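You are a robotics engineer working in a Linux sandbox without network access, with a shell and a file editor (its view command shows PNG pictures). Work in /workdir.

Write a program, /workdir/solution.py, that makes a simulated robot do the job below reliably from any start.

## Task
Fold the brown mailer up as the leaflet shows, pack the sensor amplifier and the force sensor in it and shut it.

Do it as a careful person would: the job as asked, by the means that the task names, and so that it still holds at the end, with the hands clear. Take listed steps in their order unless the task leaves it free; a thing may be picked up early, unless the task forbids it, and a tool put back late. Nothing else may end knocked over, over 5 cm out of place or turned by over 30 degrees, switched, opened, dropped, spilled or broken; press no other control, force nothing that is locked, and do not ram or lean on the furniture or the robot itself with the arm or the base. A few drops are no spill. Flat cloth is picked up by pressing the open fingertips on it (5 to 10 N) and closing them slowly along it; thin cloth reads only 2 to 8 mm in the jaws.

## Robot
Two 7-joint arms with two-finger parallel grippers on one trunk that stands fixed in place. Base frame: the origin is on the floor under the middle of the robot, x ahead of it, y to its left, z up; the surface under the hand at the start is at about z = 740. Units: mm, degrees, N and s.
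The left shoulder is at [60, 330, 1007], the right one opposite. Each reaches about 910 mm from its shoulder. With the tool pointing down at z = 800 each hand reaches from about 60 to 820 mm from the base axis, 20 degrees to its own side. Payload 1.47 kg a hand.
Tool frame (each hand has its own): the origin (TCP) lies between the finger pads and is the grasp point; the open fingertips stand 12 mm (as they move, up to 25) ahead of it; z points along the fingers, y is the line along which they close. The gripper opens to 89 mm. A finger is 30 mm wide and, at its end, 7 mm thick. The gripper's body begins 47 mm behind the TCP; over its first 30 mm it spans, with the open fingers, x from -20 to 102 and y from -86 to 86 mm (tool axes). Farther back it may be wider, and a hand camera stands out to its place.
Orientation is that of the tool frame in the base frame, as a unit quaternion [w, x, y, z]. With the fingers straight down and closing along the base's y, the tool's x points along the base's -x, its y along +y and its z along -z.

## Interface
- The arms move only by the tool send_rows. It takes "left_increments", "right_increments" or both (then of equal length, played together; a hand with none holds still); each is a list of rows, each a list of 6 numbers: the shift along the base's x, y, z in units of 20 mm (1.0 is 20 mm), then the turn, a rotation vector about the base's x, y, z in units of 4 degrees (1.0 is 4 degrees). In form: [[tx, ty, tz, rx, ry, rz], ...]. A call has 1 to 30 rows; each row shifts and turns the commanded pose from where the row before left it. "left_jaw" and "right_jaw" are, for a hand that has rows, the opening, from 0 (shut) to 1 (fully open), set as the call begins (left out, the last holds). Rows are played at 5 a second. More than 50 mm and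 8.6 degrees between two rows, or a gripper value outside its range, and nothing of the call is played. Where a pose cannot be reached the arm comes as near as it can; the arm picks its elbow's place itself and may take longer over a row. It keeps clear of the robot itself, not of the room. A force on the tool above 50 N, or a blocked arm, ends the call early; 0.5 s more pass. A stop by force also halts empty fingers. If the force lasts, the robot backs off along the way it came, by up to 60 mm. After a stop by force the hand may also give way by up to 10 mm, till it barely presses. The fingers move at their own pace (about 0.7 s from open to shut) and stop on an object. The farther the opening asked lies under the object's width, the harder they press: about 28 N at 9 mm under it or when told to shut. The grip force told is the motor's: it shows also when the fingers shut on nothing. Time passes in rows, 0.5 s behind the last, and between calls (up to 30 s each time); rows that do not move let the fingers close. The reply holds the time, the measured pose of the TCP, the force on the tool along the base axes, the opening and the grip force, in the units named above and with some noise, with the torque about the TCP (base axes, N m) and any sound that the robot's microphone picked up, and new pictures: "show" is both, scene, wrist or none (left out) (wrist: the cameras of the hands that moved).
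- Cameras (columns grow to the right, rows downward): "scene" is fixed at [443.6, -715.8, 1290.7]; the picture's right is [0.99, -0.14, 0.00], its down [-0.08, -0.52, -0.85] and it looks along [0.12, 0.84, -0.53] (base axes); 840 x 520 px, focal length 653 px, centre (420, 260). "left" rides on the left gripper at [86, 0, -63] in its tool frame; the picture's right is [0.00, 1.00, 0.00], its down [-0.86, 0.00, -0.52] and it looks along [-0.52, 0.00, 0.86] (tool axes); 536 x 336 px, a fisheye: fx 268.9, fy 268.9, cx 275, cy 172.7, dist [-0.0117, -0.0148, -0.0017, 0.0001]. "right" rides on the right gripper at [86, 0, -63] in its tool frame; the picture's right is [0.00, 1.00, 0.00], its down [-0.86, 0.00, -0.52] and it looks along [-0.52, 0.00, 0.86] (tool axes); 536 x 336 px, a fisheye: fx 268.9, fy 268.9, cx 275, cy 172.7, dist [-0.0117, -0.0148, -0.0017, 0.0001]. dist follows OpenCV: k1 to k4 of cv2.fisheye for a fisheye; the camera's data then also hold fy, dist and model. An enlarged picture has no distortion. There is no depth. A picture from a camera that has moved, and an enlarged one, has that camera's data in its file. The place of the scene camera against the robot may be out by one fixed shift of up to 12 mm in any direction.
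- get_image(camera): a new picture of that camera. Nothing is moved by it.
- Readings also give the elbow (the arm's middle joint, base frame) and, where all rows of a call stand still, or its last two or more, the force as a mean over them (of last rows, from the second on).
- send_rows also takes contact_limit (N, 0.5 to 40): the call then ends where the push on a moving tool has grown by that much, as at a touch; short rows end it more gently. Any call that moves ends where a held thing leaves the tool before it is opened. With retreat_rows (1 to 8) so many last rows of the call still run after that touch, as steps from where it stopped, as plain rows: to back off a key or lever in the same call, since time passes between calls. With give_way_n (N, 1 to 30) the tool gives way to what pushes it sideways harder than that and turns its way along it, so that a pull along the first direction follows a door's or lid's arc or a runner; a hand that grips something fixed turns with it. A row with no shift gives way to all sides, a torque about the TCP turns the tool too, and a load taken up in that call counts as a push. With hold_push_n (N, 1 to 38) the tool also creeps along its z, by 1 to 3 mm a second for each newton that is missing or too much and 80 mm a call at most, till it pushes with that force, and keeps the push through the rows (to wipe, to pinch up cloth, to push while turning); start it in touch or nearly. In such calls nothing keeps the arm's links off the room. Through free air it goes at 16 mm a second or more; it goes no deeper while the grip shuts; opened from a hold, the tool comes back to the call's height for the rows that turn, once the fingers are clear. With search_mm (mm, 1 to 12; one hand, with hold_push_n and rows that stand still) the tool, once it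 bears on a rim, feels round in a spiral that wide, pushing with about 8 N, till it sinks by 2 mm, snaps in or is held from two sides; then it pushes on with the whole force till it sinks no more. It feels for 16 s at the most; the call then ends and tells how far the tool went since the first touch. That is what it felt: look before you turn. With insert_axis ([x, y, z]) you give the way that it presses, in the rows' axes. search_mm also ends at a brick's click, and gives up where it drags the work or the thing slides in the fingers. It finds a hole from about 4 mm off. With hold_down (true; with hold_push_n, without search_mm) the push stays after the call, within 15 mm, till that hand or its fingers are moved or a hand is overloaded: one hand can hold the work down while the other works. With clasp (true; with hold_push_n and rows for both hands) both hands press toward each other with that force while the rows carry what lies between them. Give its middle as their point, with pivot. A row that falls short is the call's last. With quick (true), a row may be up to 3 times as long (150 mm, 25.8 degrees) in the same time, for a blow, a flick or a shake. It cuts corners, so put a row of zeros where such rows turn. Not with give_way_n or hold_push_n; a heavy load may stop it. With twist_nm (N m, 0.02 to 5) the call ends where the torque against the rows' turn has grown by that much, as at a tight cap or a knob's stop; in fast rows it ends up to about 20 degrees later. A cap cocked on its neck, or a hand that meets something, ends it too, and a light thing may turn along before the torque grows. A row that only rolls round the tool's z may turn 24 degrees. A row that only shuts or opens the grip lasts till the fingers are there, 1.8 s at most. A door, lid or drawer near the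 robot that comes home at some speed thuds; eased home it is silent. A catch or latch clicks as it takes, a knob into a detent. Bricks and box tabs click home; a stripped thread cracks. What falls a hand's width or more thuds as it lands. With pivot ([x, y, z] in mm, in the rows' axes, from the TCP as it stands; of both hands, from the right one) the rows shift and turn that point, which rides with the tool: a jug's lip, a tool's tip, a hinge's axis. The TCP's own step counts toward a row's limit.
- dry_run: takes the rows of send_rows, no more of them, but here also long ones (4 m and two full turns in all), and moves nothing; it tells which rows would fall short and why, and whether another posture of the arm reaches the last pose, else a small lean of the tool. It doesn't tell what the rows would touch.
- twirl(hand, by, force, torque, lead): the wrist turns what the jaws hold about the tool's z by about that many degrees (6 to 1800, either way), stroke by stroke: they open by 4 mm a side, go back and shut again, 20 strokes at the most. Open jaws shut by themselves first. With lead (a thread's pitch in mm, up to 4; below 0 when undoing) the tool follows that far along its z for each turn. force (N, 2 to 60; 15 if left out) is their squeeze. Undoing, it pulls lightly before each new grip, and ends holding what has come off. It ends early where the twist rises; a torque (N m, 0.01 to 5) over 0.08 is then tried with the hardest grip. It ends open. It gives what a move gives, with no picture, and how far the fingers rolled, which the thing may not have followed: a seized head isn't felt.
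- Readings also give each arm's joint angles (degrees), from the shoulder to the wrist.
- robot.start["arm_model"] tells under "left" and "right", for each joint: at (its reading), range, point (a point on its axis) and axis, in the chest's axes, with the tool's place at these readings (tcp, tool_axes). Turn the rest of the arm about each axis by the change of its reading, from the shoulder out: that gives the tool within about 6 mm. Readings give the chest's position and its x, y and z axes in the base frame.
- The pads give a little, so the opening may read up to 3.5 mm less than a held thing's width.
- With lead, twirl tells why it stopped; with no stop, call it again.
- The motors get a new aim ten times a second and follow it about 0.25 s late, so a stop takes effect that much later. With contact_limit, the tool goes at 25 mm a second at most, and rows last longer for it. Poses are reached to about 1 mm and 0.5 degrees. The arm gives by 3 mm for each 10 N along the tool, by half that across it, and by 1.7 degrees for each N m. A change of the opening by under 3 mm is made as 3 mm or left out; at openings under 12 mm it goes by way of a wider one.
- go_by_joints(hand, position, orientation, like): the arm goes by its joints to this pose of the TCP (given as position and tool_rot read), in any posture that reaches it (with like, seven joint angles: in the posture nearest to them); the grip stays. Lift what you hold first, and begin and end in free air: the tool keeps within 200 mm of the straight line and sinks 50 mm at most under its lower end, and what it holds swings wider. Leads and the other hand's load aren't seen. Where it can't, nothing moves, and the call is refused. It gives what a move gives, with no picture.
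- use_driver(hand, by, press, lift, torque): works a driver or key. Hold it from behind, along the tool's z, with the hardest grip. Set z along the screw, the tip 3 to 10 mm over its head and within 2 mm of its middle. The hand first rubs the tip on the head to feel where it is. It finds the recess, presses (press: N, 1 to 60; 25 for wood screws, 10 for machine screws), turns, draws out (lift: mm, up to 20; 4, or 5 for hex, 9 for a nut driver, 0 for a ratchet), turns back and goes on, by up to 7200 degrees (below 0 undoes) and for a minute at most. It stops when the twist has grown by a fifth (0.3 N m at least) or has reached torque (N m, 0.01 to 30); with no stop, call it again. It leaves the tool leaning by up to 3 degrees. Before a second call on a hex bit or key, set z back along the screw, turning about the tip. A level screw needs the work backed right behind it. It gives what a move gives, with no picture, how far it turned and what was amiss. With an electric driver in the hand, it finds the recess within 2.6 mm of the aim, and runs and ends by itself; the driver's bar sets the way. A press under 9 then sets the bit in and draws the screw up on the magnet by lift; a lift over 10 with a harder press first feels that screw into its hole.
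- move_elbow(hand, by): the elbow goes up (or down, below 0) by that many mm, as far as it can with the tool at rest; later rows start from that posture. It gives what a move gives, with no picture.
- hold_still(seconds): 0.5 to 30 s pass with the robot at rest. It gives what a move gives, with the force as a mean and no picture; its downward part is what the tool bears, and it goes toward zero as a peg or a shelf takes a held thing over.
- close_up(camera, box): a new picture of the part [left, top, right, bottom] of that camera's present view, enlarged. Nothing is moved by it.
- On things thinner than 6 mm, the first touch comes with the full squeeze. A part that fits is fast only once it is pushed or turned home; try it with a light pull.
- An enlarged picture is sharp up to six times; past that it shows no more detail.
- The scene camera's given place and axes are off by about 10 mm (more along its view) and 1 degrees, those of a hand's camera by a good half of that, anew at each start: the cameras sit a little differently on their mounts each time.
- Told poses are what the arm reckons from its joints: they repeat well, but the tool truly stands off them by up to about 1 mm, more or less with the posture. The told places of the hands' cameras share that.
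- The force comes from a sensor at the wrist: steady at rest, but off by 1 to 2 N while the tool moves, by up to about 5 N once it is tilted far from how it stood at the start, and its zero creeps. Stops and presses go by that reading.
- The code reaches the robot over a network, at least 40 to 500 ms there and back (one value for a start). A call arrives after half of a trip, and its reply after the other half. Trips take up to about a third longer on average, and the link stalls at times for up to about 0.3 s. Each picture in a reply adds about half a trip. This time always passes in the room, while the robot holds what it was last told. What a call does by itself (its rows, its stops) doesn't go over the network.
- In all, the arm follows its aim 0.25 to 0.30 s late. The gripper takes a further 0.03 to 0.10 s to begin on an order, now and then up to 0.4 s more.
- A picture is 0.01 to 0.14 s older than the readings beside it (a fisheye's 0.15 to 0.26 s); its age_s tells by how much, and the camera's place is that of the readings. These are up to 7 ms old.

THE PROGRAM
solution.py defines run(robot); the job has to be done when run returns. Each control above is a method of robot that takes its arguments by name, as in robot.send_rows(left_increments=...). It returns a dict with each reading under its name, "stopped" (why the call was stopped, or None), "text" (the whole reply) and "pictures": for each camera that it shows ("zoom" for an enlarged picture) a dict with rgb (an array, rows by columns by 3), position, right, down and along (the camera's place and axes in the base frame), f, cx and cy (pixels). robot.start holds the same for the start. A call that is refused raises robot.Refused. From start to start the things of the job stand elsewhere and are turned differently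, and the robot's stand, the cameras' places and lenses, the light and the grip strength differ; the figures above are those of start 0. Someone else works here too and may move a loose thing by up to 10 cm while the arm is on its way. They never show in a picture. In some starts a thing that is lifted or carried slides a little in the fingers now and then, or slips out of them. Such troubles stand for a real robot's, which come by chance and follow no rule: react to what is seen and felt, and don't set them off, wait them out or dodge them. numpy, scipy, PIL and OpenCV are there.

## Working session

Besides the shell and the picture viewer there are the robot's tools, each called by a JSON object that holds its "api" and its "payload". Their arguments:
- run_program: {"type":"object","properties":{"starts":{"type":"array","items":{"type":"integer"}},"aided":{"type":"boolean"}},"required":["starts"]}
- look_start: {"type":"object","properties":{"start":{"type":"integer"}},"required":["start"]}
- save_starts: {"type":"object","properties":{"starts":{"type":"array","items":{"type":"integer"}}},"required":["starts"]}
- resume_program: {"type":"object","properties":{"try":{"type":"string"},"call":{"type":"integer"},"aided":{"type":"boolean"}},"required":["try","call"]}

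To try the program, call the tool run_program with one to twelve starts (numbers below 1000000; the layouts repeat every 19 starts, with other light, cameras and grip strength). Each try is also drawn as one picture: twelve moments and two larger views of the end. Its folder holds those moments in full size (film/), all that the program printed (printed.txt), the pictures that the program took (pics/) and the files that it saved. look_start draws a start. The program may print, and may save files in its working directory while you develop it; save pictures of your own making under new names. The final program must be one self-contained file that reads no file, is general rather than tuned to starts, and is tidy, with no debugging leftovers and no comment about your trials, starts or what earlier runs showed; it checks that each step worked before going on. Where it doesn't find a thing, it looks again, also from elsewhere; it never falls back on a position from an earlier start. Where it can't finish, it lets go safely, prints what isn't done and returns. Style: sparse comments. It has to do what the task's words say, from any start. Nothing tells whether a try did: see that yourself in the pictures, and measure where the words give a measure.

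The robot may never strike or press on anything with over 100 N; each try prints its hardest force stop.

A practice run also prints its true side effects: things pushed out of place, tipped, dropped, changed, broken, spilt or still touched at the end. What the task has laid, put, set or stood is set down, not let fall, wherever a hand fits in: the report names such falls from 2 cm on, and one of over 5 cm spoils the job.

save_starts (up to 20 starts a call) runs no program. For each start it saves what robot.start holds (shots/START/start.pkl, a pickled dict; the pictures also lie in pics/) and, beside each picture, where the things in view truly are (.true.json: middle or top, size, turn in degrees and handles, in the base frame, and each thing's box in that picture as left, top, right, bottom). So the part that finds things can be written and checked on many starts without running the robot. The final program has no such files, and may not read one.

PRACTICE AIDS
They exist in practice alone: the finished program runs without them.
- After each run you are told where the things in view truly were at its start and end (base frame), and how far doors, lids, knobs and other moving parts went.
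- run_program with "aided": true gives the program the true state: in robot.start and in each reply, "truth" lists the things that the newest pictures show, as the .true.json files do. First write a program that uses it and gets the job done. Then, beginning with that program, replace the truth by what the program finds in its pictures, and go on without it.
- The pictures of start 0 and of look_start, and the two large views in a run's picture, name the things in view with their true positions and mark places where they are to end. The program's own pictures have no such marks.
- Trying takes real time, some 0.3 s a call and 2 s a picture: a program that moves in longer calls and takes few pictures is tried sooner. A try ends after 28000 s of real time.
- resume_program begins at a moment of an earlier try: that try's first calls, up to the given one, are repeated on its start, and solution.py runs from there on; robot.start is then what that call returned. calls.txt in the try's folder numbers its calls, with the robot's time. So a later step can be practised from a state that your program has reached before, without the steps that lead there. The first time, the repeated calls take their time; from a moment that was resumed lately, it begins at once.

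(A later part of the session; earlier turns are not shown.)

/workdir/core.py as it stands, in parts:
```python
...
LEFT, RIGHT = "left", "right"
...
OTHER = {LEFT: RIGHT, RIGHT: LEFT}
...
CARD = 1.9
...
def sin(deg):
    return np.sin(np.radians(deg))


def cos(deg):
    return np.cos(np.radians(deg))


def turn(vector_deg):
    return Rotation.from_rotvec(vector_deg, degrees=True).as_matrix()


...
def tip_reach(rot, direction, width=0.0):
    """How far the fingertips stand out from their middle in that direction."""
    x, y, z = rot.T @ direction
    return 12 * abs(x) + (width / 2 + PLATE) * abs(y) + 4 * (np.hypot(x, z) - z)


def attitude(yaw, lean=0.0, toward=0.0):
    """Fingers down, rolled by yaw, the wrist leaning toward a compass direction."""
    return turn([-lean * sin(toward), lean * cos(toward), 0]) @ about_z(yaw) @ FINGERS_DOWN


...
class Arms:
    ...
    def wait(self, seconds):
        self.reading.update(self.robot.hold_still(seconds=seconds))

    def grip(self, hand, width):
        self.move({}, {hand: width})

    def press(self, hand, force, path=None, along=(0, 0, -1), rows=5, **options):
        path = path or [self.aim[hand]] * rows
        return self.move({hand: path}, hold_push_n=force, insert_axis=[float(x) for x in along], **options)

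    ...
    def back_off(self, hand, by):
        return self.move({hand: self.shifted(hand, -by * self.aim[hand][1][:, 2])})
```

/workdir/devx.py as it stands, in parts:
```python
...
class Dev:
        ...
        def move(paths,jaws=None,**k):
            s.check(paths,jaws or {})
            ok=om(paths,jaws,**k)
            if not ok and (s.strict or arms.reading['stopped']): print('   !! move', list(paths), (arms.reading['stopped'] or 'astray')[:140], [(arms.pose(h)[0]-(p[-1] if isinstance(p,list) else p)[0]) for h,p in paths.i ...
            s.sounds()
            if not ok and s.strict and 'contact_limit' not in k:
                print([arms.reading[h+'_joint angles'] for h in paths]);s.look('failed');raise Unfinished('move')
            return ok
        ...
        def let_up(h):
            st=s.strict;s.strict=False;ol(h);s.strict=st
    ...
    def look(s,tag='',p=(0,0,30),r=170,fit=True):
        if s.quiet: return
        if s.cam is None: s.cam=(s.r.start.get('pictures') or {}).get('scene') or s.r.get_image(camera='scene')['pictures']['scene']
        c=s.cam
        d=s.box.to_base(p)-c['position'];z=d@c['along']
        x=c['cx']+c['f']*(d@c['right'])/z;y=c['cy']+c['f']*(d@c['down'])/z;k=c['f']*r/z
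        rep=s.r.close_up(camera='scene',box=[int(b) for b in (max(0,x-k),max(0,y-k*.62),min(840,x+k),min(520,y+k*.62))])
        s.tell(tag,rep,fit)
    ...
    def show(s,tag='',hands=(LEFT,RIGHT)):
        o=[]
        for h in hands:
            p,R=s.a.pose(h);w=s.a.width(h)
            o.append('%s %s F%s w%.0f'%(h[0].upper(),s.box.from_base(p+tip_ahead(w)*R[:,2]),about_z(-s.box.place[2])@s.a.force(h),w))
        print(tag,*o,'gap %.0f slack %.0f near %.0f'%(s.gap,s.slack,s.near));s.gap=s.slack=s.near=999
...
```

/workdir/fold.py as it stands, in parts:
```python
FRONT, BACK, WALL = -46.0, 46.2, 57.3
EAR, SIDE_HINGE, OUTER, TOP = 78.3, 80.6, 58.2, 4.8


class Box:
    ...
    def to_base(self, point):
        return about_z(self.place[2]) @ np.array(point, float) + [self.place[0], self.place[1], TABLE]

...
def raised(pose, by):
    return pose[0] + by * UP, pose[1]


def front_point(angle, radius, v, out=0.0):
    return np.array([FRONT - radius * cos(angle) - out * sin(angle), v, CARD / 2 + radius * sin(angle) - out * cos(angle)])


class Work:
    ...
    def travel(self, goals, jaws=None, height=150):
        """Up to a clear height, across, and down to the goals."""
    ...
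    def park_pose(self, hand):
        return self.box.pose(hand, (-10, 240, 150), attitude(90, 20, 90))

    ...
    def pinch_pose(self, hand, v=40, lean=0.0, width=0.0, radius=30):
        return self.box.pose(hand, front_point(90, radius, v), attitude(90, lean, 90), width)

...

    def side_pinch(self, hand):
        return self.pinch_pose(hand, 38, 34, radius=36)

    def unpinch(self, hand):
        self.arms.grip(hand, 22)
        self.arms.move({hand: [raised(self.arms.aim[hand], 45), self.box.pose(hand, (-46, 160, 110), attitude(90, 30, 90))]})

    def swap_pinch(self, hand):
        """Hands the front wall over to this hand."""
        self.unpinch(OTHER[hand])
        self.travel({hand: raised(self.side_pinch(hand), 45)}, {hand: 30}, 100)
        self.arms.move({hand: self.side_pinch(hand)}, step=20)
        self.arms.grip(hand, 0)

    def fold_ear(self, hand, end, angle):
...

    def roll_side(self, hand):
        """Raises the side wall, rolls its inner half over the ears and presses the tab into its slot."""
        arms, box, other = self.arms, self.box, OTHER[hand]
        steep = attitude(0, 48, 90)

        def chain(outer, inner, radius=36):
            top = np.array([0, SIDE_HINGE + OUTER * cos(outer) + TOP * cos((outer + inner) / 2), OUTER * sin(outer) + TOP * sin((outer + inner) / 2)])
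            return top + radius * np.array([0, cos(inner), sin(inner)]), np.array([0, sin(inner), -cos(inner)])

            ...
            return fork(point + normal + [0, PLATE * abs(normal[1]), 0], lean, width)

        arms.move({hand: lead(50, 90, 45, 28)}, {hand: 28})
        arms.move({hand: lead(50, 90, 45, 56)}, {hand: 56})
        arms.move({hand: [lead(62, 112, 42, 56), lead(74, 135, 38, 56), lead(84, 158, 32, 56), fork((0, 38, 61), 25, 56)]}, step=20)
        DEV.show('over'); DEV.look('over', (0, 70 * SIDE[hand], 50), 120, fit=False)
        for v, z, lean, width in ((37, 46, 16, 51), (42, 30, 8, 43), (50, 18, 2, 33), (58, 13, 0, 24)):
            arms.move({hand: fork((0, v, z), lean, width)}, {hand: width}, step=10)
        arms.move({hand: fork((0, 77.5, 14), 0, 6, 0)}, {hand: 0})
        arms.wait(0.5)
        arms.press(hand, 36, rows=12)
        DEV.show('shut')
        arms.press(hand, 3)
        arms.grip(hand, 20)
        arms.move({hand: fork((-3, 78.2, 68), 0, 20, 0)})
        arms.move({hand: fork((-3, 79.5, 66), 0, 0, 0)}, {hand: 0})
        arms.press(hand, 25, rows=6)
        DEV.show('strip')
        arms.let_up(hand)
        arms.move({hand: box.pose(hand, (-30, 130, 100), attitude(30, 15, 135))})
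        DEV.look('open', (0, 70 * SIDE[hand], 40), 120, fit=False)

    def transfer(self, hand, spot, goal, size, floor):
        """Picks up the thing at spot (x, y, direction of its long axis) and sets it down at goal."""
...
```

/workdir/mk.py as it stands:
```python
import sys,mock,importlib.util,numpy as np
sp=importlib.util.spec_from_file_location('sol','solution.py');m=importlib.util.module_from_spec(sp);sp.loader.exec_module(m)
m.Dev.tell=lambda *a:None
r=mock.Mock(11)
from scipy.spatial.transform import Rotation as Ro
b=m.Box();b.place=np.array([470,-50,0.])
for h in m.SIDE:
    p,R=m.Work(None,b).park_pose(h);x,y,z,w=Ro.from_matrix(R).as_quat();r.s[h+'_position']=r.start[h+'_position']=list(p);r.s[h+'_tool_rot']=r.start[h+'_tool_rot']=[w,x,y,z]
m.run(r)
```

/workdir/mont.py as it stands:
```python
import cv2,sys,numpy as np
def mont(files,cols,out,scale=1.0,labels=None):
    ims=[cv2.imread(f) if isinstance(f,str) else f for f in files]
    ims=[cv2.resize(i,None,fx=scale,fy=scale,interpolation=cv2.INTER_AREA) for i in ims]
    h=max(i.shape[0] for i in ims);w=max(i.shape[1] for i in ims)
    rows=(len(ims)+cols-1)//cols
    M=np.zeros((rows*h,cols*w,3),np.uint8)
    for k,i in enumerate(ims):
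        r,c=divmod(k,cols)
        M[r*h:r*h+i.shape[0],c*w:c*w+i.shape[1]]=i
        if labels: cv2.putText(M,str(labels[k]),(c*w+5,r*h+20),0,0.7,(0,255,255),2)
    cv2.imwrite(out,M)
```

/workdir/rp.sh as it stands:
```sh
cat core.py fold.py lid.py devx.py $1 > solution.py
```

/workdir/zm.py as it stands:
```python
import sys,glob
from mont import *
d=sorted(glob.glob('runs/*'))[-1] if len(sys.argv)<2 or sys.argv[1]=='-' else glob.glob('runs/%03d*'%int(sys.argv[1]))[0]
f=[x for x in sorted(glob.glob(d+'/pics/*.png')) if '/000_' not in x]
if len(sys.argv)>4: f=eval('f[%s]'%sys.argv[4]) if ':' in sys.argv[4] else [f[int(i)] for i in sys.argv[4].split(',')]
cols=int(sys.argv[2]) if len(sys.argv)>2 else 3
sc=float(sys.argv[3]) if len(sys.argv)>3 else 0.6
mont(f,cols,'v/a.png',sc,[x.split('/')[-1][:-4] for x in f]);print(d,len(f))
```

{"api": "resume_program", "payload": {"try": "026_start11", "call": 34, "aided": true}}

```text
start 11: the program ran to its end; ended at 132 s after 31 calls; force stops 0; side effects: mailer front is still touched; picture: runs/033_start11/film.png
truly, at the start (base frame, mm): brown mailer middle [491.0, -58.0, 741.0], turned -91.0 degrees; sensor amplifier middle [613.0, 186.0, 748.0], turned 150.0 degrees; brown mailer inside top [495.0, -58.0, 742.0], turned -91.0 degrees; force sensor middle [622.0, -273.0, 749.0], turned -30.0 degrees; brown mailer right inner wall middle [488.0, -230.0, 741.0], turned to -0.0 degrees (shut 90.0, open 0.0); brown mailer right wall top middle [489.0, -199.0, 741.0], turned to -0.0 degrees (shut 90.0, open 0.0); brown mailer right back ear middle [563.0, -158.0, 741.0], turned to 0.0 degrees (shut 90.0, open 0.0); holder base middle [578.0, 550.0, 806.0], turned -90.0 degrees; brown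 mailer right lid wing middle [639.0, -154.0, 741.0], turned to 0.0 degrees (shut 90.0, open 0.0); brown mailer right outer wall middle [489.0, -168.0, 741.0], turned to -0.0 degrees (shut 90.0, open 0.0); brown mailer right front ear middle [416.0, -155.0, 741.0], turned to -0.0 degrees (shut 90.0, open 0.0); brown mailer back wall middle [566.0, -59.0, 741.0], turned to -0.0 degrees (shut 90.0, open 0.0); brown mailer lid middle [640.0, -61.0, 741.0], turned to -0.0 degrees (shut 90.0, open 0.0); brown mailer tuck flap middle [711.0, -62.0, 741.0], turned to -0.0 degrees (shut 90.0, open 0.0); red bridge middle [528.0, 380.0, 745.0], turned -75.0 degrees; brown mailer front wall middle [416.0, -57.0, 741.0], turned to 0.0 degrees (shut 90.0, open 0.0)
truly, at the end (base frame, mm): brown mailer middle [468.0, -44.0, 741.0], turned -90.0 degrees; sensor amplifier middle [613.0, 186.0, 748.0], turned 150.0 degrees; brown mailer inside top [472.0, -44.0, 742.0], turned -90.0 degrees; force sensor middle [622.0, -273.0, 749.0], turned -30.0 degrees; brown mailer front wall middle [422.0, -44.0, 770.0], turned to 90.1 degrees (shut 90.0, open 0.0); brown mailer right front ear middle [422.0, -142.0, 768.0], turned to 0.0 degrees (shut 90.0, open 0.0); brown mailer left lid wing middle [520.0, 50.0, 844.0], turned to 1.5 degrees (shut 90.0, open 0.0); brown mailer right outer wall middle [468.0, -154.0, 741.0], turned to 0.6 degrees (shut 90.0, open 0.0); brown mailer back wall middle [516.0, -44.0, 770.0], turned to 86.2 degrees (shut 90.0, open 0.0); brown mailer left back ear middle [516.0, 54.0, 768.0], turned to 0.2 degrees (shut 90.0, open 0.0); brown mailer right back ear middle [515.0, -142.0, 768.0], turned to 0.8 degrees (shut 90.0, open 0.0); brown mailer lid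 middle [521.0, -44.0, 844.0], turned to -0.1 degrees (shut 90.0, open 0.0); brown mailer right lid wing middle [521.0, -138.0, 844.0], turned to 0.3 degrees (shut 90.0, open 0.0); brown mailer right wall top middle [468.0, -185.0, 742.0], turned to -0.0 degrees (shut 90.0, open 0.0); brown mailer tuck flap middle [525.0, -44.0, 914.0], turned to 0.7 degrees (shut 90.0, open 0.0); brown mailer left front ear middle [422.0, 54.0, 768.0], turned to -0.0 degrees (shut 90.0, open 0.0)
truly, parts that move: brown mailer right inner wall turns from 90 (shut) to 0 (open) degrees: -0 at the start, -0 to -0 on the way, -0 at the end; brown mailer right wall top turns from 90 (shut) to 0 (open) degrees: -0 at the start, -0 to -0 on the way, -0 at the end; brown mailer right back ear turns from 90 (shut) to 0 (open) degrees: 0 at the start, 0 to 0.8 on the way, 0.8 at the end; brown mailer right lid wing turns from 90 (shut) to 0 (open) degrees: 0 at the start, 0 to 0.3 on the way, 0.3 at the end; brown mailer right outer wall turns from 90 (shut) to 0 (open) degrees: -0 at the start, -4 to 0.6 on the way, 0.6 at the end; brown mailer right front ear turns from 90 (shut) to 0 (open) degrees: -0 at the start, -0 to -0 on the way, 0 at the end; brown mailer back wall turns from 90 (shut) to 0 (open) degrees: -0 at the start, -0 to 145.9 on the way, 86.2 at the end; brown mailer lid turns from 90 (shut) to 0 (open) degrees: -0 at the start, -1 to 6.8 on the way, -0.1 at the end
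142 R [129.2 -41.4  89.1] F[ 2.5 -1.6  4.2] w2 gap 26 slack 31 near 430
swing | front -30 | d [104.   -2.    0.2] tilt 140
[-0.22, 0.08, -0.04]
144 R [131.4 -41.3  86.9] F[ 1.9 -1.4  4.8] w2 gap 25 slack 28 near 692
swing | Louter -2 Router -2 front -31 | d [105.   -2.    0.2] tilt 141
[-0.24, 0.09, -0.02]
146 R [133.2 -41.4  85.4] F[ 1.8 -1.7  6. ] w2 gap 23 slack 26 near 695
swing | Louter -3 Router -3 front -33 | d [106.   -2.    0.2] tilt 143
[-0.23, 0.13, -0.02]
148 R [135.3 -41.4  84. ] F[ 2.3 -2.2  7.2] w2 gap 21 slack 25 near 697
swing | Louter -4 Router -4 front -35 lid 2 | d [107.5  -1.7   0.1] tilt 145
[-0.24, 0.11, -0.02]
150 R [139.8 -41.4  80. ] F[ 6.1 -3.6 13. ] w2 gap 20 slack 24 near 699
swing | Lbe -3 Louter -4 Router -4 back 146 front -42 lid 5 | d [89.  -1.6 -0.1] tilt 151
[-0.22, 0.06, 0.15]
swing | Lbe -4 Louter -3 Router -3 back 146 front -44 lid 7 | d [88.2 -0.4 -0.6] tilt 153
down | back 74 front 91 | d [-3.   4.8  0. ] 
push | Lwing 2 back 92 front 90 | d [ 0.8  0.2 -0.1] 
rest | back 86 front 90 | d [ 0.2 -0.1  0.1] 
rest | back 86 front 90 | d [0. 1. 0.]
```

```bash
cd /workdir; python3 zm.py - 3 0.6; cat runs/033_start11/printed.txt | head -40
```

```text
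runs/033_start11 11
142 R [129.2 -41.4  89.1] F[ 2.5 -1.6  4.2] w2 gap 26 slack 31 near 430
swing | front -30 | d [104.   -2.    0.2] tilt 140
[-0.22, 0.08, -0.04]
144 R [131.4 -41.3  86.9] F[ 1.9 -1.4  4.8] w2 gap 25 slack 28 near 692
swing | Louter -2 Router -2 front -31 | d [105.   -2.    0.2] tilt 141
[-0.24, 0.09, -0.02]
146 R [133.2 -41.4  85.4] F[ 1.8 -1.7  6. ] w2 gap 23 slack 26 near 695
swing | Louter -3 Router -3 front -33 | d [106.   -2.    0.2] tilt 143
[-0.23, 0.13, -0.02]
148 R [135.3 -41.4  84. ] F[ 2.3 -2.2  7.2] w2 gap 21 slack 25 near 697
swing | Louter -4 Router -4 front -35 lid 2 | d [107.5  -1.7   0.1] tilt 145
[-0.24, 0.11, -0.02]
150 R [139.8 -41.4  80. ] F[ 6.1 -3.6 13. ] w2 gap 20 slack 24 near 699
swing | Lbe -3 Louter -4 Router -4 back 146 front -42 lid 5 | d [89.  -1.6 -0.1] tilt 151
[-0.22, 0.06, 0.15]
swing | Lbe -4 Louter -3 Router -3 back 146 front -44 lid 7 | d [88.2 -0.4 -0.6] tilt 153
down | back 74 front 91 | d [-3.   4.8  0. ] 
push | Lwing 2 back 92 front 90 | d [ 0.8  0.2 -0.1] 
rest | back 86 front 90 | d [ 0.2 -0.1  0.1] 
rest | back 86 front 90 | d [0. 1. 0.] 
```

View /workdir/v/a.png

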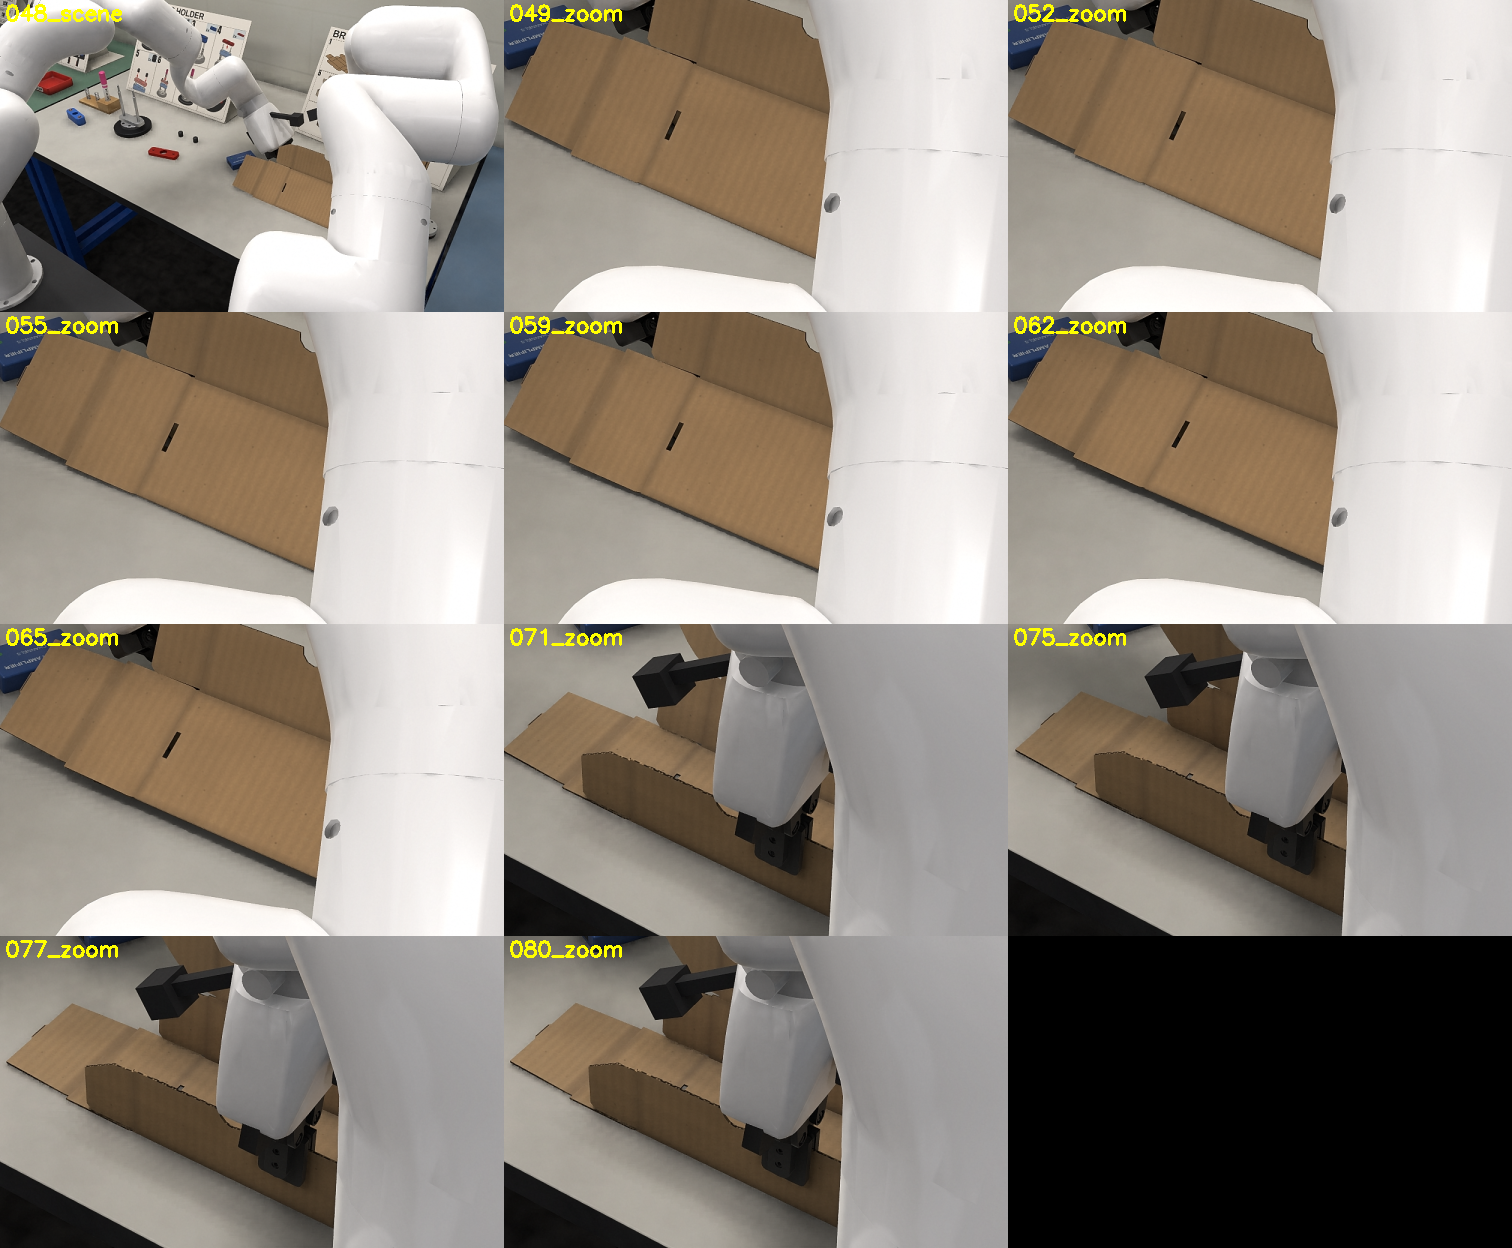

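```bash
cd /workdir; cat e9.py; sed -n 78,86p runs/027_start11/calls.txt | cut -c1-200; cat runs/030_start11/printed.txt | cut -c1-220
```

```text
def main(robot,a,box,w,d):
    box.place=np.array([470,-50,0.]);d.look('go')
    w.roll_side(RIGHT)

    w.swap_pinch(RIGHT)
    w.roll_side(LEFT)
    w.unpinch(RIGHT);w.travel({RIGHT:w.park_pose(RIGHT)});d.look('walls')
    t=d.T['sensor amplifier']
    w.transfer(LEFT,(*t['centre'][:2],(t['yaw']+30)%180-30),(*box.to_base((5,31,0))[:2],0),42,CARD)
    w.travel({LEFT:w.park_pose(LEFT)})
    t=d.T['force sensor']
    w.transfer(RIGHT,(*t['centre'][:2],0),(*box.to_base((2,-28,0))[:2],0),50,CARD)
    w.travel({RIGHT:w.park_pose(RIGHT)});d.look('end')
78 154.9 s send_rows
79 156.6 s send_rows
80 159.8 s send_rows
81 163.5 s hold_still
82 163.7 s close_up
83 165.7 s send_rows
84 167.4 s send_rows
85 168.5 s send_rows
86 169.8 s send_rows
go | Lbe 81 Lfe 84 Rbe 82 Rfe 84 back 75 front 90 | d [ 0.4 -1.   0.1] 
half L [-46.5  37.9  36.7] F[ 0.2  0.3 -0.1] w2 R [   0.8 -124.6   85.5] F[ 1.7 -0.3 -1.1] w0 gap 999 slack 272 near 424
half | Lbe 81 Lfe 84 Rbe 82 Rfe 88 Rinner 6 Router 62 Rtop 6 back 75 front 90 | d [-0.4  0.  -0.1] tilt 1
over L [-46.2  37.7  36.9] F[ 0.4 -0.4 -0.4] w2 R [  2.8 -64.1  49.6] F[ 0.4 -0.1  1.1] w56 gap 38 slack 318 near 431
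over | Lbe 81 Lfe 84 Rbe 90 Rfe 90 Rinner 23 Router 90 Rtop 70 back 74 front 90 | d [-0.2  0.  -0. ] 
    ['heard: click']
shut L [-45.6  39.3  36.8] F[ 0.9  2.9 -0.8] w2 R [  2.5 -76.5   8.6] F[-6.8 -8.8 34.1] w6 gap 23 slack 296 near 423
strip L [-46.1  38.3  36.6] F[ 1.1  1.7 -2.3] w2 R [ -2.4 -77.6  61.6] F[-5.2 -5.4 24.9] w0 gap 28 slack 296 near 420
open | Lbe 81 Lfe 84 Rbe 89 Rfe 89 Rinner 92 Router 90 Rtop 88 back 72 front 90 | d [-0.4  0.  -0.1] 
half L [ -0.2 124.2  86.3] F[ 0.4  0.3 -0.4] w0 R [-45.6 -38.5  36.8] F[ 1.1 -0.6  2.3] w2 gap 30 slack 294 near 391
half | Lbe 81 Lfe 88 Linner 6 Louter 63 Ltop 6 Rbe 89 Rfe 89 Rinner 92 Router 90 Rtop 88 front 90 | d [ 0.6 -1.  -0.1] 
over L [ 3.1 63.3 49.5] F[0.1 0.1 0.4] w56 R [-45.5 -38.6  36.8] F[ 1.7 -0.6  2.3] w2 gap 38 slack 289 near 430
over | Lbe 89 Lfe 89 Linner 10 Louter 90 Ltop 82 Rbe 89 Rfe 89 Rinner 92 Router 90 Rtop 88 front 90 | d [ 0.6 -1.  -0.1] 
    ['heard: click']
shut L [ 1.8 76.7  7.1] F[-6.2 12.2 33.4] w6 R [-45.8 -39.1  36.7] F[ 2.4 -3.3  1.4] w2 gap 23 slack 237 near 423
strip L [-2.7 78.  61.5] F[-5.6  5.4 23.9] w0 R [-45.9 -38.4  36.9] F[ 2.2 -0.6  1.5] w2 gap 28 slack 238 near 420
open | Lfe 89 Linner 90 Louter 90 Ltop 90 Rbe 89 Rfe 89 Rinner 92 Router 90 Rtop 88 back 72 front 90 | d [-0.2 -0.4 -0.3] 
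walls | Lbe 89 Lfe 89 Linner 90 Louter 90 Ltop 90 Rtop 88 back 72 front 90 | d [ 0.5 -0.7 -0.3] 
grasp L [142.6 237.4   8.3] F[ 0.3 -0.1 -0.1] w42 R [  -9.5 -239.2  149.3] F[ 0.6 -0.6 -0.2] w22 gap 30 slack 187 near 390
above L [ 5.8 31.1 87.4] F[ 0.3  0.1 -1. ] w42 R [  -9.4 -239.4  149.1] F[ 0.7 -0.4 -0.3] w22 gap 999 slack 191 near 416
   !! move ['left'] stopped in row 2 (left hand): the force on the tool changed by as much as was asked; the commanded pose now lies on the row's line, as far a [array([ 0.5, -0.2,  3.5])] 
    ["stopped in row 2 (left hand): the force on the tool changed by as much as was asked; the commanded pose now lies on the row's line, as far a"]
set L [ 6.3 30.8 10.4] F[ 0.  -0.2 -0.3] w42 R [  -9.4 -239.5  149.1] F[ 0.6 -0.5 -0.4] w22 gap 999 slack 211 near 420
packed | Lbe 89 Lfe 89 Linner 90 Louter 90 Ltop 90 Rinner 92 Rtop 88 back 72 front 90 | d [-3.1  3.5 -1.7] 
grasp L [ -9.7 240.3 150.9] F[ 0.  -0.1 -0.2] w47 R [ 161.7 -219.8    7.6] F[ 0.2 -0.1  0.7] w50 gap 999 slack 191 near 420
above L [ -9.7 240.1 150.9] F[ 0.2  0.2 -0.2] w47 R [  3.5 -28.1  85.7] F[ 0.6 -0.4 -0.7] w50 gap 999 slack 199 near 406
   !! move ['right'] stopped in row 2 (right hand): the force on the tool changed by as much as was asked; the commanded pose now lies on the row's line, as far  [array([-0.1, -0.3,  5. ])] 
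    ["stopped in row 2 (right hand): the force on the tool changed by as much as was asked; the commanded pose now lies on the row's line, as far "]
set L [ -9.7 240.1 151. ] F[-0.   0.1 -0.3] w47 R [  2.8 -28.3  12. ] F[ 0.1  0.1 -0.7] w50 gap 999 slack 278 near 414
packed | Linner 90 Ltop 90 Rbe 89 Rfe 89 Rinner 92 Router 90 Rtop 88 back 72 front 90 | d [-0.  -3.4  0.8] 
end | Lbe 89 Lfe 89 Linner 90 Louter 90 Ltop 90 Rbe 89 Rfe 89 Rinner 92 Router 90 Rtop 88 | d [-0.1 -0.1 -0. ] 
```

```bash
cd /workdir; python3 - <<'E'
s=open('fold.py').read()
s=s.replace('''    def side_pinch(self, hand):
        return self.pinch_pose(hand, 38, 34, radius=36)
''','''    def side_pinch(self, hand):
        return self.box.pose(hand, front_point(FRONT_ANGLE, 36, 38), turn([0, FRONT_ANGLE - 90, 0]) @ attitude(90, 34, 90))
''')
s=s.replace('''EAR, SIDE_HINGE, OUTER, TOP = 78.3, 80.6, 58.2, 4.8
''','''EAR, SIDE_HINGE, OUTER, TOP = 78.3, 80.6, 58.2, 4.8
FRONT_ANGLE, BACK_ANGLE = 87, 89
''')
s=s.replace('''        self.unpinch(OTHER[hand])
        self.travel({hand: raised(self.side_pinch(hand), 45)}''','''        self.unpinch(OTHER[hand])
        self.pinch_front(hand)

    def pinch_front(self, hand):
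        self.travel({hand: raised(self.side_pinch(hand), 45)}''')
s=s.replace("def roll_side(self, hand):","def roll_side(self, hand, first):")
s=s.replace('''        arms.move({hand: fork((0, 77.5, 14), 0, 6, 0)}, {hand: 0})
''','''        prop = [box.pose(other, (u, v, 80), attitude(0, 56, 90)) for u, v in ((110, 175), (110, 85), (63.2 + 79 * cos(BACK_ANGLE), 85))]
        if first:
            # The first tab fixes the front and back wall as they stand, and the back one sags under the lid.
            self.unpinch(other)
            arms.move({other: prop[:2]}, {other: 0})
            arms.move({other: prop[2]}, step=10)
            DEV.show('prop'); DEV.look('prop', (0, 0, 50), fit=False)
        arms.move({hand: fork((0, 77.5, 14), 0, 6, 0)}, {hand: 0})
''')
s=s.replace('''        DEV.look('open', (0, 70''','''        if first:
            arms.move({other: prop[1::-1] + [self.park_pose(other)]})
        DEV.look('open', (0, 70''')
open('fold.py','w').write(s)
E
cat > lid.py <<'E'
LID, WING, TUCK = 89.8, 72.4, 52.0


def lid_frame(lid):
    """The lid's hinge point, and its axes: the outer normal, v, and along the lid."""
    return np.array([BACK + 58 * cos(BACK_ANGLE), 0, CARD / 2 + 58 * sin(BACK_ANGLE)]), turn([0, 90 - BACK_ANGLE - lid, 0])


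class Lid:
    def __init__(self, work):
        self.work, self.arms, self.box = work, work.arms, work.box

    def pose(self, hand, along, v, inside, rot, width=0.0, finger=0, lid=0):
        origin, axes = lid_frame(lid)
        return self.box.pose(hand, origin + axes @ [-inside, v, along], axes @ rot, width, finger)

    def pinch_wing(self, hand):
        rot = attitude(90, 70, 90)
        self.work.travel({hand: self.pose(hand, 75, 140, 0, rot, 70)}, {hand: 70})
        self.arms.move({hand: self.pose(hand, 50, 62, 0, rot, 70)})
        self.arms.move({hand: self.pose(hand, 50, 62, 0, rot)}, {hand: 0})
        self.arms.wait(0.5)

    def fold_wing(self, hand, angle, along=54, approach=True):
        arms, rot = self.arms, attitude(90, 65, 90)
        reach = tip_reach(rot, [0, -1, 0], 0)

        def pose(out, inside, width=50):
            return self.pose(hand, along, WING + out + reach, inside, rot, width, 1)

        if approach:
            self.work.travel({hand: pose(70, -40)}, {hand: 50}, 120)
        arms.move({hand: [pose(70, -40)] + [pose(*p) for p in ((25, -35), (25, -14), (27, 7), (19, 24))]}, {hand: 50}, step=20)
        DEV.show('w0'); DEV.look('w0', (50, 0, 100), fit=False)
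        arms.move({hand: [pose(*p) for p in ((1, 34), (-16, 34), (-26, 30))]}, step=20)
        DEV.show('w'); DEV.look('w', (50, 0, 100), fit=False)
        inside = 26 * np.tan(np.radians(180 - angle)) + 1.1
        arms.move({hand: pose(-26, inside, inside + 1)}, {hand: inside + 1})
        arms.wait(5)
        DEV.show('wing'); DEV.look('wing', (50, 0, 100), fit=False)
        arms.move({hand: pose(-24, 32)}, {hand: 50})
        arms.move({hand: [pose(-5, 32), pose(70, 32)]}, step=20)
        DEV.look('wing rest', (50, 0, 100), fit=False)

    def fold_tuck(self, hand, angle, v=30):
        arms, rot = self.arms, attitude(90, 15, 90)

        def pose(out, inside, width=50):
            return self.pose(hand, LID + out + 3, v, inside, rot, width, 1)

        arms.move({hand: [self.pose(hand, LID + 10, 140, 0, rot, 50, 1), self.pose(hand, LID + 28, 120, -35, rot, 50, 1)]}, {hand: 50})
        arms.move({hand: [pose(*p) for p in ((28, -35), (28, -14), (29, 7), (20, 25), (1, 33), (-16, 34), (-28, 32))]}, step=20)
        inside = 28 * np.tan(np.radians(180 - angle)) + 1.1
        arms.move({hand: pose(-28, inside, inside + 1)}, {hand: inside + 1})
        arms.wait(3)
        DEV.show('tuck'); DEV.look('tuck', (50, 0, 100), fit=False)
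        arms.move({hand: pose(-26, 34)}, {hand: 50})
        arms.move({hand: [pose(-5, 34), pose(40, 34), self.pose(hand, LID + 40, 140, 70, rot)]}, step=20)
        DEV.look('tuck rest', (50, 0, 100), fit=False)

    def hold_side(self, hand):
        goal = self.box.pose(hand, (-12, 78.2, 42), attitude(0, 35, 180))
        self.work.travel({hand: self.box.pose(hand, (-42, 78.2, 85), attitude(0, 35, 180))}, {hand: 26}, 120)
        self.arms.move({hand: goal}, step=20)
        self.arms.grip(hand, 0)

    def close(self, hand, v=15):
        arms, rot = self.arms, turn([0, 25, 0]) @ attitude(90, 10, 90)

        def fork(lid, width=38, out=0):
            return self.pose(hand, LID - 24.6 + out, v, -CARD / 2 - (width - 38) / 2, rot, width, -1, lid)

        self.work.travel({hand: fork(0, 60, 60)}, {hand: 60}, 200)
        arms.move({hand: fork(0, 60)}, step=15)
        arms.move({hand: fork(0)}, {hand: 38})
        DEV.show('fork'); DEV.look('fork', (20, 0, 80), fit=False)
        for lids in ((8, 16, 24), (32, 40, 48), (55, 61)):
            arms.move({hand: [fork(lid) for lid in lids]}, step=10)
            DEV.show('arc'); DEV.look('arc', (20, 0, 80), fit=False)

        def push(lid):
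            origin, axes = lid_frame(lid)
            return self.box.pose(hand, origin + axes @ [CARD / 2, v, LID - 24.6] + [0, 0, 2], attitude(90, 10, 90), 50, -1)

        arms.move({hand: push(63)}, {hand: 50})
        DEV.show('push'); DEV.look('push', (20, 0, 80), fit=False)
        for lid in (70, 80, 86, 89, 92):
            arms.move({hand: push(lid)}, step=5)
            DEV.show('push'); DEV.look('push', (20, 0, 80), fit=False)
        arms.press(hand, 8)
        DEV.show('press'); DEV.look('press', (20, 0, 80), fit=False)
        arms.let_up(hand)
        arms.move({hand: raised(arms.aim[hand], 60)})
        DEV.look('shut', (20, 0, 80))

E
cat > e9.py <<'E'
def main(robot,a,box,w,d):
    box.place=np.array([470,-50,0.]);d.look('go')
    a.move({LEFT:w.side_pinch(LEFT)})
    w.roll_side(RIGHT,True)
    w.pinch_front(RIGHT)
    w.roll_side(LEFT,False)
    w.unpinch(RIGHT);w.travel({RIGHT:w.park_pose(RIGHT)});d.look('walls')
    t=d.T['sensor amplifier']
    w.transfer(LEFT,(*t['centre'][:2],(t['yaw']+30)%180-30),(*box.to_base((5,28,0))[:2],0),42,CARD)
    w.travel({LEFT:w.park_pose(LEFT)})
    t=d.T['force sensor']
    w.transfer(RIGHT,(*t['centre'][:2],0),(*box.to_base((5,-28,0))[:2],0),50,CARD)
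    w.travel({RIGHT:w.park_pose(RIGHT)});d.look('end')
E
cat > e10.py <<'E'
def main(robot,a,box,w,d):
    box.place=np.array([470,-50,0.]);d.look('go')
    L=Lid(w)
    L.pinch_wing(RIGHT);d.show('pinch');d.look('pinch',(50,0,100),fit=False)
    L.fold_wing(LEFT,150)
    L.fold_tuck(LEFT,140)
    L.hold_side(LEFT);d.show('hold')
    a.grip(RIGHT,50);a.back_off(RIGHT,85);d.look('released',(50,0,100),fit=False)
    L.fold_wing(RIGHT,150,34,False)
    a.grip(LEFT,26);a.back_off(LEFT,60);w.travel({LEFT:w.park_pose(LEFT)});d.look('free')
    L.close(RIGHT)
E
sh rp.sh e10.py; python3 mk.py | cut -c1-200; sh rp.sh e9.py; python3 mk.py | cut -c1-200
```

```text
pinch L [-10.  244.1 161.4] F[-1.  0.  0.] w89 R [ 48.1 -62.  108.9] F[-1.  0.  0.] w0 gap 999 slack 239 near 460
w0 L [ 49.2  96.8 112.9] F[-1.  0.  0.] w50 R [ 48.1 -62.  108.9] F[-1.  0.  0.] w0 gap 999 slack 189 near 460
w L [ 43.2  51.8 113. ] F[-1.  0.  0.] w50 R [ 48.1 -62.  108.9] F[-1.  0.  0.] w0 gap 999 slack 250 near 511
wing L [ 40.6  51.8 113.1] F[-1.  0.  0.] w17 R [ 48.1 -62.  108.9] F[-1.  0.  0.] w0 gap 999 slack 253 near 513
tuck L [ 36.5  30.  123.9] F[-1.  0.  0.] w26 R [ 48.1 -62.  108.9] F[-1.  0.  0.] w0 gap 64 slack 96 near 511
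hold L [-12.   78.2  42. ] F[-1.  0.  0.] w0 R [ 48.1 -62.  108.9] F[-1.  0.  0.] w0 gap 64 slack 149 near 272
w0 L [-12.   78.2  42. ] F[-1.  0.  0.] w0 R [ 48.8 -96.8  92.9] F[-1.  0.  0.] w50 gap 999 slack 175 near 520
w L [-12.   78.2  42. ] F[-1.  0.  0.] w0 R [ 42.8 -51.8  93. ] F[-1.  0.  0.] w50 gap 88 slack 257 near 511
wing L [-12.   78.2  42. ] F[-1.  0.  0.] w0 R [ 40.3 -51.8  93.1] F[-1.  0.  0.] w17 gap 96 slack 260 near 512
fork L [-10.  239.8 149.4] F[-1.  0.  0.] w26 R [ 32.2 -15.  132.4] F[-1.  0.  0.] w38 gap 88 slack 77 near 268
arc L [-10.  239.8 149.4] F[-1.  0.  0.] w26 R [  3.6 -15.  120. ] F[-1.  0.  0.] w38 gap 999 slack 138 near 483
arc L [-10.  239.8 149.4] F[-1.  0.  0.] w26 R [-17.4 -15.   97. ] F[-1.  0.  0.] w38 gap 999 slack 266 near 352
arc L [-10.  239.8 149.4] F[-1.  0.  0.] w26 R [-24.3 -15.   81.5] F[-1.  0.  0.] w38 gap 999 slack 368 near 292
push L [-10.  239.8 149.4] F[-1.  0.  0.] w26 R [-34.9 -15.   92.4] F[-1.  0.  0.] w50 gap 999 slack 272 near 318
push L [-10.  239.8 149.4] F[-1.  0.  0.] w26 R [-38.3 -15.   85.2] F[-1.  0.  0.] w50 gap 999 slack 276 near 432
push L [-10.  239.8 149.4] F[-1.  0.  0.] w26 R [-41.6 -15.   74.3] F[-1.  0.  0.] w50 gap 999 slack 281 near 428
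push L [-10.  239.8 149.4] F[-1.  0.  0.] w26 R [-42.7 -15.   67.6] F[-1.  0.  0.] w50 gap 999 slack 283 near 427
push L [-10.  239.8 149.4] F[-1.  0.  0.] w26 R [-42.9 -15.   64.2] F[-1.  0.  0.] w50 gap 999 slack 284 near 427
push L [-10.  239.8 149.4] F[-1.  0.  0.] w26 R [-43.  -15.   60.8] F[-1.  0.  0.] w50 gap 999 slack 285 near 427
press L [-10.  239.8 149.4] F[-1.  0.  0.] w26 R [-43.  -15.   60.8] F[-1.  0.  0.] w50 gap 999 slack 285 near 427
half L [-48.4  44.8  46.9] F[-1.  0.  0.] w89 R [   0.  -124.    85.1] F[-1.  0.  0.] w0 gap 999 slack 274 near 410
over L [-48.4  44.8  46.9] F[-1.  0.  0.] w89 R [  2.1 -63.4  49.3] F[-1.  0.  0.] w56 gap 40 slack 319 near 430
prop L [64.6 85.  80. ] F[-1.  0.  0.] w0 R [  0. -70.  13.] F[-1.  0.  0.] w24 gap 22 slack 189 near 410
shut L [64.6 85.  80. ] F[-1.  0.  0.] w0 R [ -0.1 -77.5  14.4] F[-1.  0.  0.] w0 gap 999 slack 300 near 423
strip L [64.6 85.  80. ] F[-1.  0.  0.] w0 R [ -3.  -79.5  66. ] F[-1.  0.  0.] w0 gap 999 slack 298 near 420
half L [  0.  124.   85.1] F[-1.  0.  0.] w0 R [-47.9 -38.   36.9] F[-1.  0.  0.] w0 gap 999 slack 189 near 390
over L [ 2.1 63.4 49.3] F[-1.  0.  0.] w56 R [-47.9 -38.   36.9] F[-1.  0.  0.] w0 gap 40 slack 290 near 430
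shut L [-0.1 77.5 14.4] F[-1.  0.  0.] w0 R [-47.9 -38.   36.9] F[-1.  0.  0.] w0 gap 22 slack 238 near 423
strip L [-3.  79.5 66. ] F[-1.  0.  0.] w0 R [-47.9 -38.   36.9] F[-1.  0.  0.] w0 gap 30 slack 241 near 420
grasp L [143.8 235.5   7.5] F[-1.  0.  0.] w0 R [ -10.  -239.8  149.3] F[-1.  0.  0.] w22 gap 32 slack 187 near 390
above L [ 6.  28.  85.5] F[-1.  0.  0.] w0 R [ -10.  -239.8  149.3] F[-1.  0.  0.] w22 gap 999 slack 191 near 415
set L [ 6.  28.   6.4] F[-1.  0.  0.] w0 R [ -10.  -239.8  149.3] F[-1.  0.  0.] w22 gap 999 slack 210 near 420
grasp L [-10.  240.4 151.1] F[-1.  0.  0.] w47 R [ 153.2 -223.     6.5] F[-1.  0.  0.] w0 gap 999 slack 191 near 420
above L [-10.  240.4 151.1] F[-1.  0.  0.] w47 R [  6.2 -28.   84.5] F[-1.  0.  0.] w0 gap 999 slack 199 near 415
set L [-10.  240.4 151.1] F[-1.  0.  0.] w47 R [  6.2 -28.    5.4] F[-1.  0.  0.] w0 gap 999 slack 274 near 420
```

{"api": "resume_program", "payload": {"try": "027_start11", "call": 83, "aided": true}}

```text
start 11: the program ran to its end; ended at 303 s after 87 calls; force stops 0; side effects: none; picture: runs/034_start11/film.png
truly, at the start (base frame, mm): brown mailer middle [491.0, -58.0, 741.0], turned -91.0 degrees; sensor amplifier middle [613.0, 186.0, 748.0], turned 150.0 degrees; brown mailer inside top [495.0, -58.0, 742.0], turned -91.0 degrees; force sensor middle [622.0, -273.0, 749.0], turned -30.0 degrees; brown mailer right inner wall middle [488.0, -230.0, 741.0], turned to -0.0 degrees (shut 90.0, open 0.0); brown mailer right wall top middle [489.0, -199.0, 741.0], turned to -0.0 degrees (shut 90.0, open 0.0); brown mailer right back ear middle [563.0, -158.0, 741.0], turned to 0.0 degrees (shut 90.0, open 0.0); holder base middle [578.0, 550.0, 806.0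], turned -90.0 degrees; brown mailer right lid wing middle [639.0, -154.0, 741.0], turned to 0.0 degrees (shut 90.0, open 0.0); brown mailer right outer wall middle [489.0, -168.0, 741.0], turned to -0.0 degrees (shut 90.0, open 0.0); brown mailer right front ear middle [416.0, -155.0, 741.0], turned to -0.0 degrees (shut 90.0, open 0.0); brown mailer back wall middle [566.0, -59.0, 741.0], turned to -0.0 degrees (shut 90.0, open 0.0); brown mailer lid middle [640.0, -61.0, 741.0], turned to -0.0 degrees (shut 90.0, open 0.0); brown mailer tuck flap middle [711.0, -62.0, 741.0], turned to -0.0 degrees (shut 90.0, open 0.0); red bridge middle [528.0, 380.0, 745.0], turned -75.0 degrees; brown mailer front wall middle [416.0, -57.0, 741.0], turned to 0.0 degrees (shut 90.0, open 0.0)
truly, at the end (base frame, mm): brown mailer middle [469.0, -57.0, 741.0], turned -90.0 degrees; sensor amplifier middle [475.0, -23.0, 750.0], turned 180.0 degrees; brown mailer inside top [473.0, -57.0, 742.0], turned -90.0 degrees; force sensor middle [474.0, -83.0, 751.0], turned -30.0 degrees; brown mailer right lid wing middle [548.0, -150.0, 839.0], turned to 0.3 degrees (shut 90.0, open 0.0); brown mailer left lid wing middle [546.0, 37.0, 839.0], turned to 1.1 degrees (shut 90.0, open 0.0); brown mailer right wall top middle [469.0, -136.0, 799.0], turned to 80.7 degrees (shut 90.0, open 0.0); brown mailer left wall top middle [468.0, 22.0, 799.0], turned to 90.1 degrees (shut 90.0, open 0.0); brown mailer right outer wall middle [469.0, -138.0, 770.0], turned to 89.5 degrees (shut 90.0, open 0.0); brown mailer left outer wall middle [468.0, 24.0, 770.0], turned to 89.5 degrees (shut 90.0, open 0.0); brown mailer right front ear middle [442.0, -136.0, 769.0], turned to 89.4 degrees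 (shut 90.0, open 0.0); brown mailer right inner wall middle [469.0, -133.0, 771.0], turned to 98.5 degrees (shut 90.0, open 0.0); brown mailer right back ear middle [505.0, -135.0, 773.0], turned to 89.2 degrees (shut 90.0, open 0.0); brown mailer left front ear middle [440.0, 21.0, 769.0], turned to 89.3 degrees (shut 90.0, open 0.0); brown mailer left inner wall middle [468.0, 19.0, 771.0], turned to 89.2 degrees (shut 90.0, open 0.0); brown mailer left back ear middle [504.0, 22.0, 773.0], turned to 89.2 degrees (shut 90.0, open 0.0)
truly, parts that move: brown mailer right inner wall turns from 90 (shut) to 0 (open) degrees: -0 at the start, -0 to 107 on the way, 98.5 at the end; brown mailer right wall top turns from 90 (shut) to 0 (open) degrees: -0 at the start, -0 to 85.9 on the way, 80.7 at the end; brown mailer right back ear turns from 90 (shut) to 0 (open) degrees: 0 at the start, 0 to 90.5 on the way, 89.2 at the end; brown mailer right lid wing turns from 90 (shut) to 0 (open) degrees: 0 at the start, 0 to 0.3 on the way, 0.3 at the end; brown mailer right outer wall turns from 90 (shut) to 0 (open) degrees: -0 at the start, -0 to 90.4 on the way, 89.5 at the end; brown mailer right front ear turns from 90 (shut) to 0 (open) degrees: -0 at the start, -0 to 89.8 on the way, 89.4 at the end; brown mailer back wall turns from 90 (shut) to 0 (open) degrees: -0 at the start, -0 to 74.9 on the way, 71.8 at the end; brown mailer lid turns from 90 (shut) to 0 (open) degrees: -0 at the start, -0.2 to 13 on the way, -0.2 at the end
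 Rfe 89 Rinner 102 Router 90 Rtop 77 front 87 | d [-0.6 -5.5 -0.1] 
over L [ 2.5 63.2 50.3] F[ 0.5 -0.3  0.5] w56 R [-48.3 -37.5  36.8] F[ 1.2 -0.2 -0.5] w2 gap 40 slack 289 near 430
over | Lbe 90 Lfe 90 Linner 12 Louter 90 Ltop 79 Rbe 89 Rfe 89 Rinner 102 Router 90 Rtop 77 front 87 | d [-0.6 -5.  -0.1] 
    ['heard: click']
shut L [ 1.9 73.6  7.3] F[-6.3  5.  33.2] w6 R [-48.1 -37.3  36.9] F[ 2.8  1.7 -1.6] w2 gap 22 slack 237 near 423
strip L [-2.  79.5 58.4] F[-5.   7.5 24.6] w0 R [-48.5 -38.   36.7] F[ 1.8 -2.1 -2.4] w2 gap 25 slack 237 near 420
open | Lfe 89 Linner 89 Louter 90 Ltop 90 Rbe 89 Rfe 89 Rinner 102 Router 90 Rtop 77 back 72 front 87 | d [-0.6 -5.  -0.1] 
walls | Lbe 89 Lfe 89 Linner 89 Louter 90 Ltop 90 Rtop 77 back 72 front 87 | d [-0.6 -4.9 -0.1] 
grasp L [143.3 241.3   7.9] F[ 0.3  0.3 -0.2] w42 R [  -8.9 -235.   149.2] F[ 0.6 -0.5 -0.4] w22 gap 30 slack 187 near 390
above L [ 6.8 29.3 86. ] F[ 0.3  0.4 -0.8] w42 R [  -8.8 -235.   149.2] F[ 0.7 -0.3 -0.3] w22 gap 999 slack 191 near 415
   !! move ['left'] stopped in row 3 (left hand): the force on the tool changed by as much as was asked; the commanded pose now lies on the row's line, as far a [array([0.7, 0.5, 2.9])] 
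    ["stopped in row 3 (left hand): the force on the tool changed by as much as was asked; the commanded pose now lies on the row's line, as far a"]
set L [ 6.5 28.5  9.8] F[ 0.  -0.2  0. ] w42 R [  -8.9 -235.2  149.2] F[ 0.8 -0.4 -0.3] w22 gap 999 slack 206 near 419
packed | Lbe 89 Lfe 89 Linner 89 Louter 90 Ltop 90 Rinner 102 Rtop 77 back 72 front 87 | d [-0.8  3.  -0.2] 
grasp L [-10.3 239.7 151.4] F[ 0.2 -0.1 -0.2] w47 R [ 154.3 -220.1    8.3] F[ 0.4 -0.1  0.6] w50 gap 999 slack 188 near 419
above L [-10.3 239.7 151.4] F[0.2 0.1 0. ] w47 R [  6.1 -28.6  86.2] F[ 0.5 -0.3 -0.6] w50 gap 999 slack 199 near 413
   !! move ['right'] stopped in row 3 (right hand): the force on the tool changed by as much as was asked; the commanded pose now lies on the row's line, as far  [array([-0.2,  1.1,  4.6])] 
    ["stopped in row 3 (right hand): the force on the tool changed by as much as was asked; the commanded pose now lies on the row's line, as far "]
set L [-10.4 239.5 151.4] F[0.3 0.2 0. ] w47 R [  5.6 -26.9  11.6] F[0.4 0.1 0.6] w50 gap 999 slack 276 near 419
packed | Linner 89 Ltop 90 Rbe 89 Rfe 89 Rinner 98 Router 90 Rtop 81 back 72 front 87 | d [-0.2 -4.2  0.2] 
end | Lbe 89 Lfe 89 Linner 89 Louter 90 Ltop 90 Rbe 89 Rfe 89 Rinner 98 Router 90 Rtop 81 | d [-0.3  0.1  0.2]
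```

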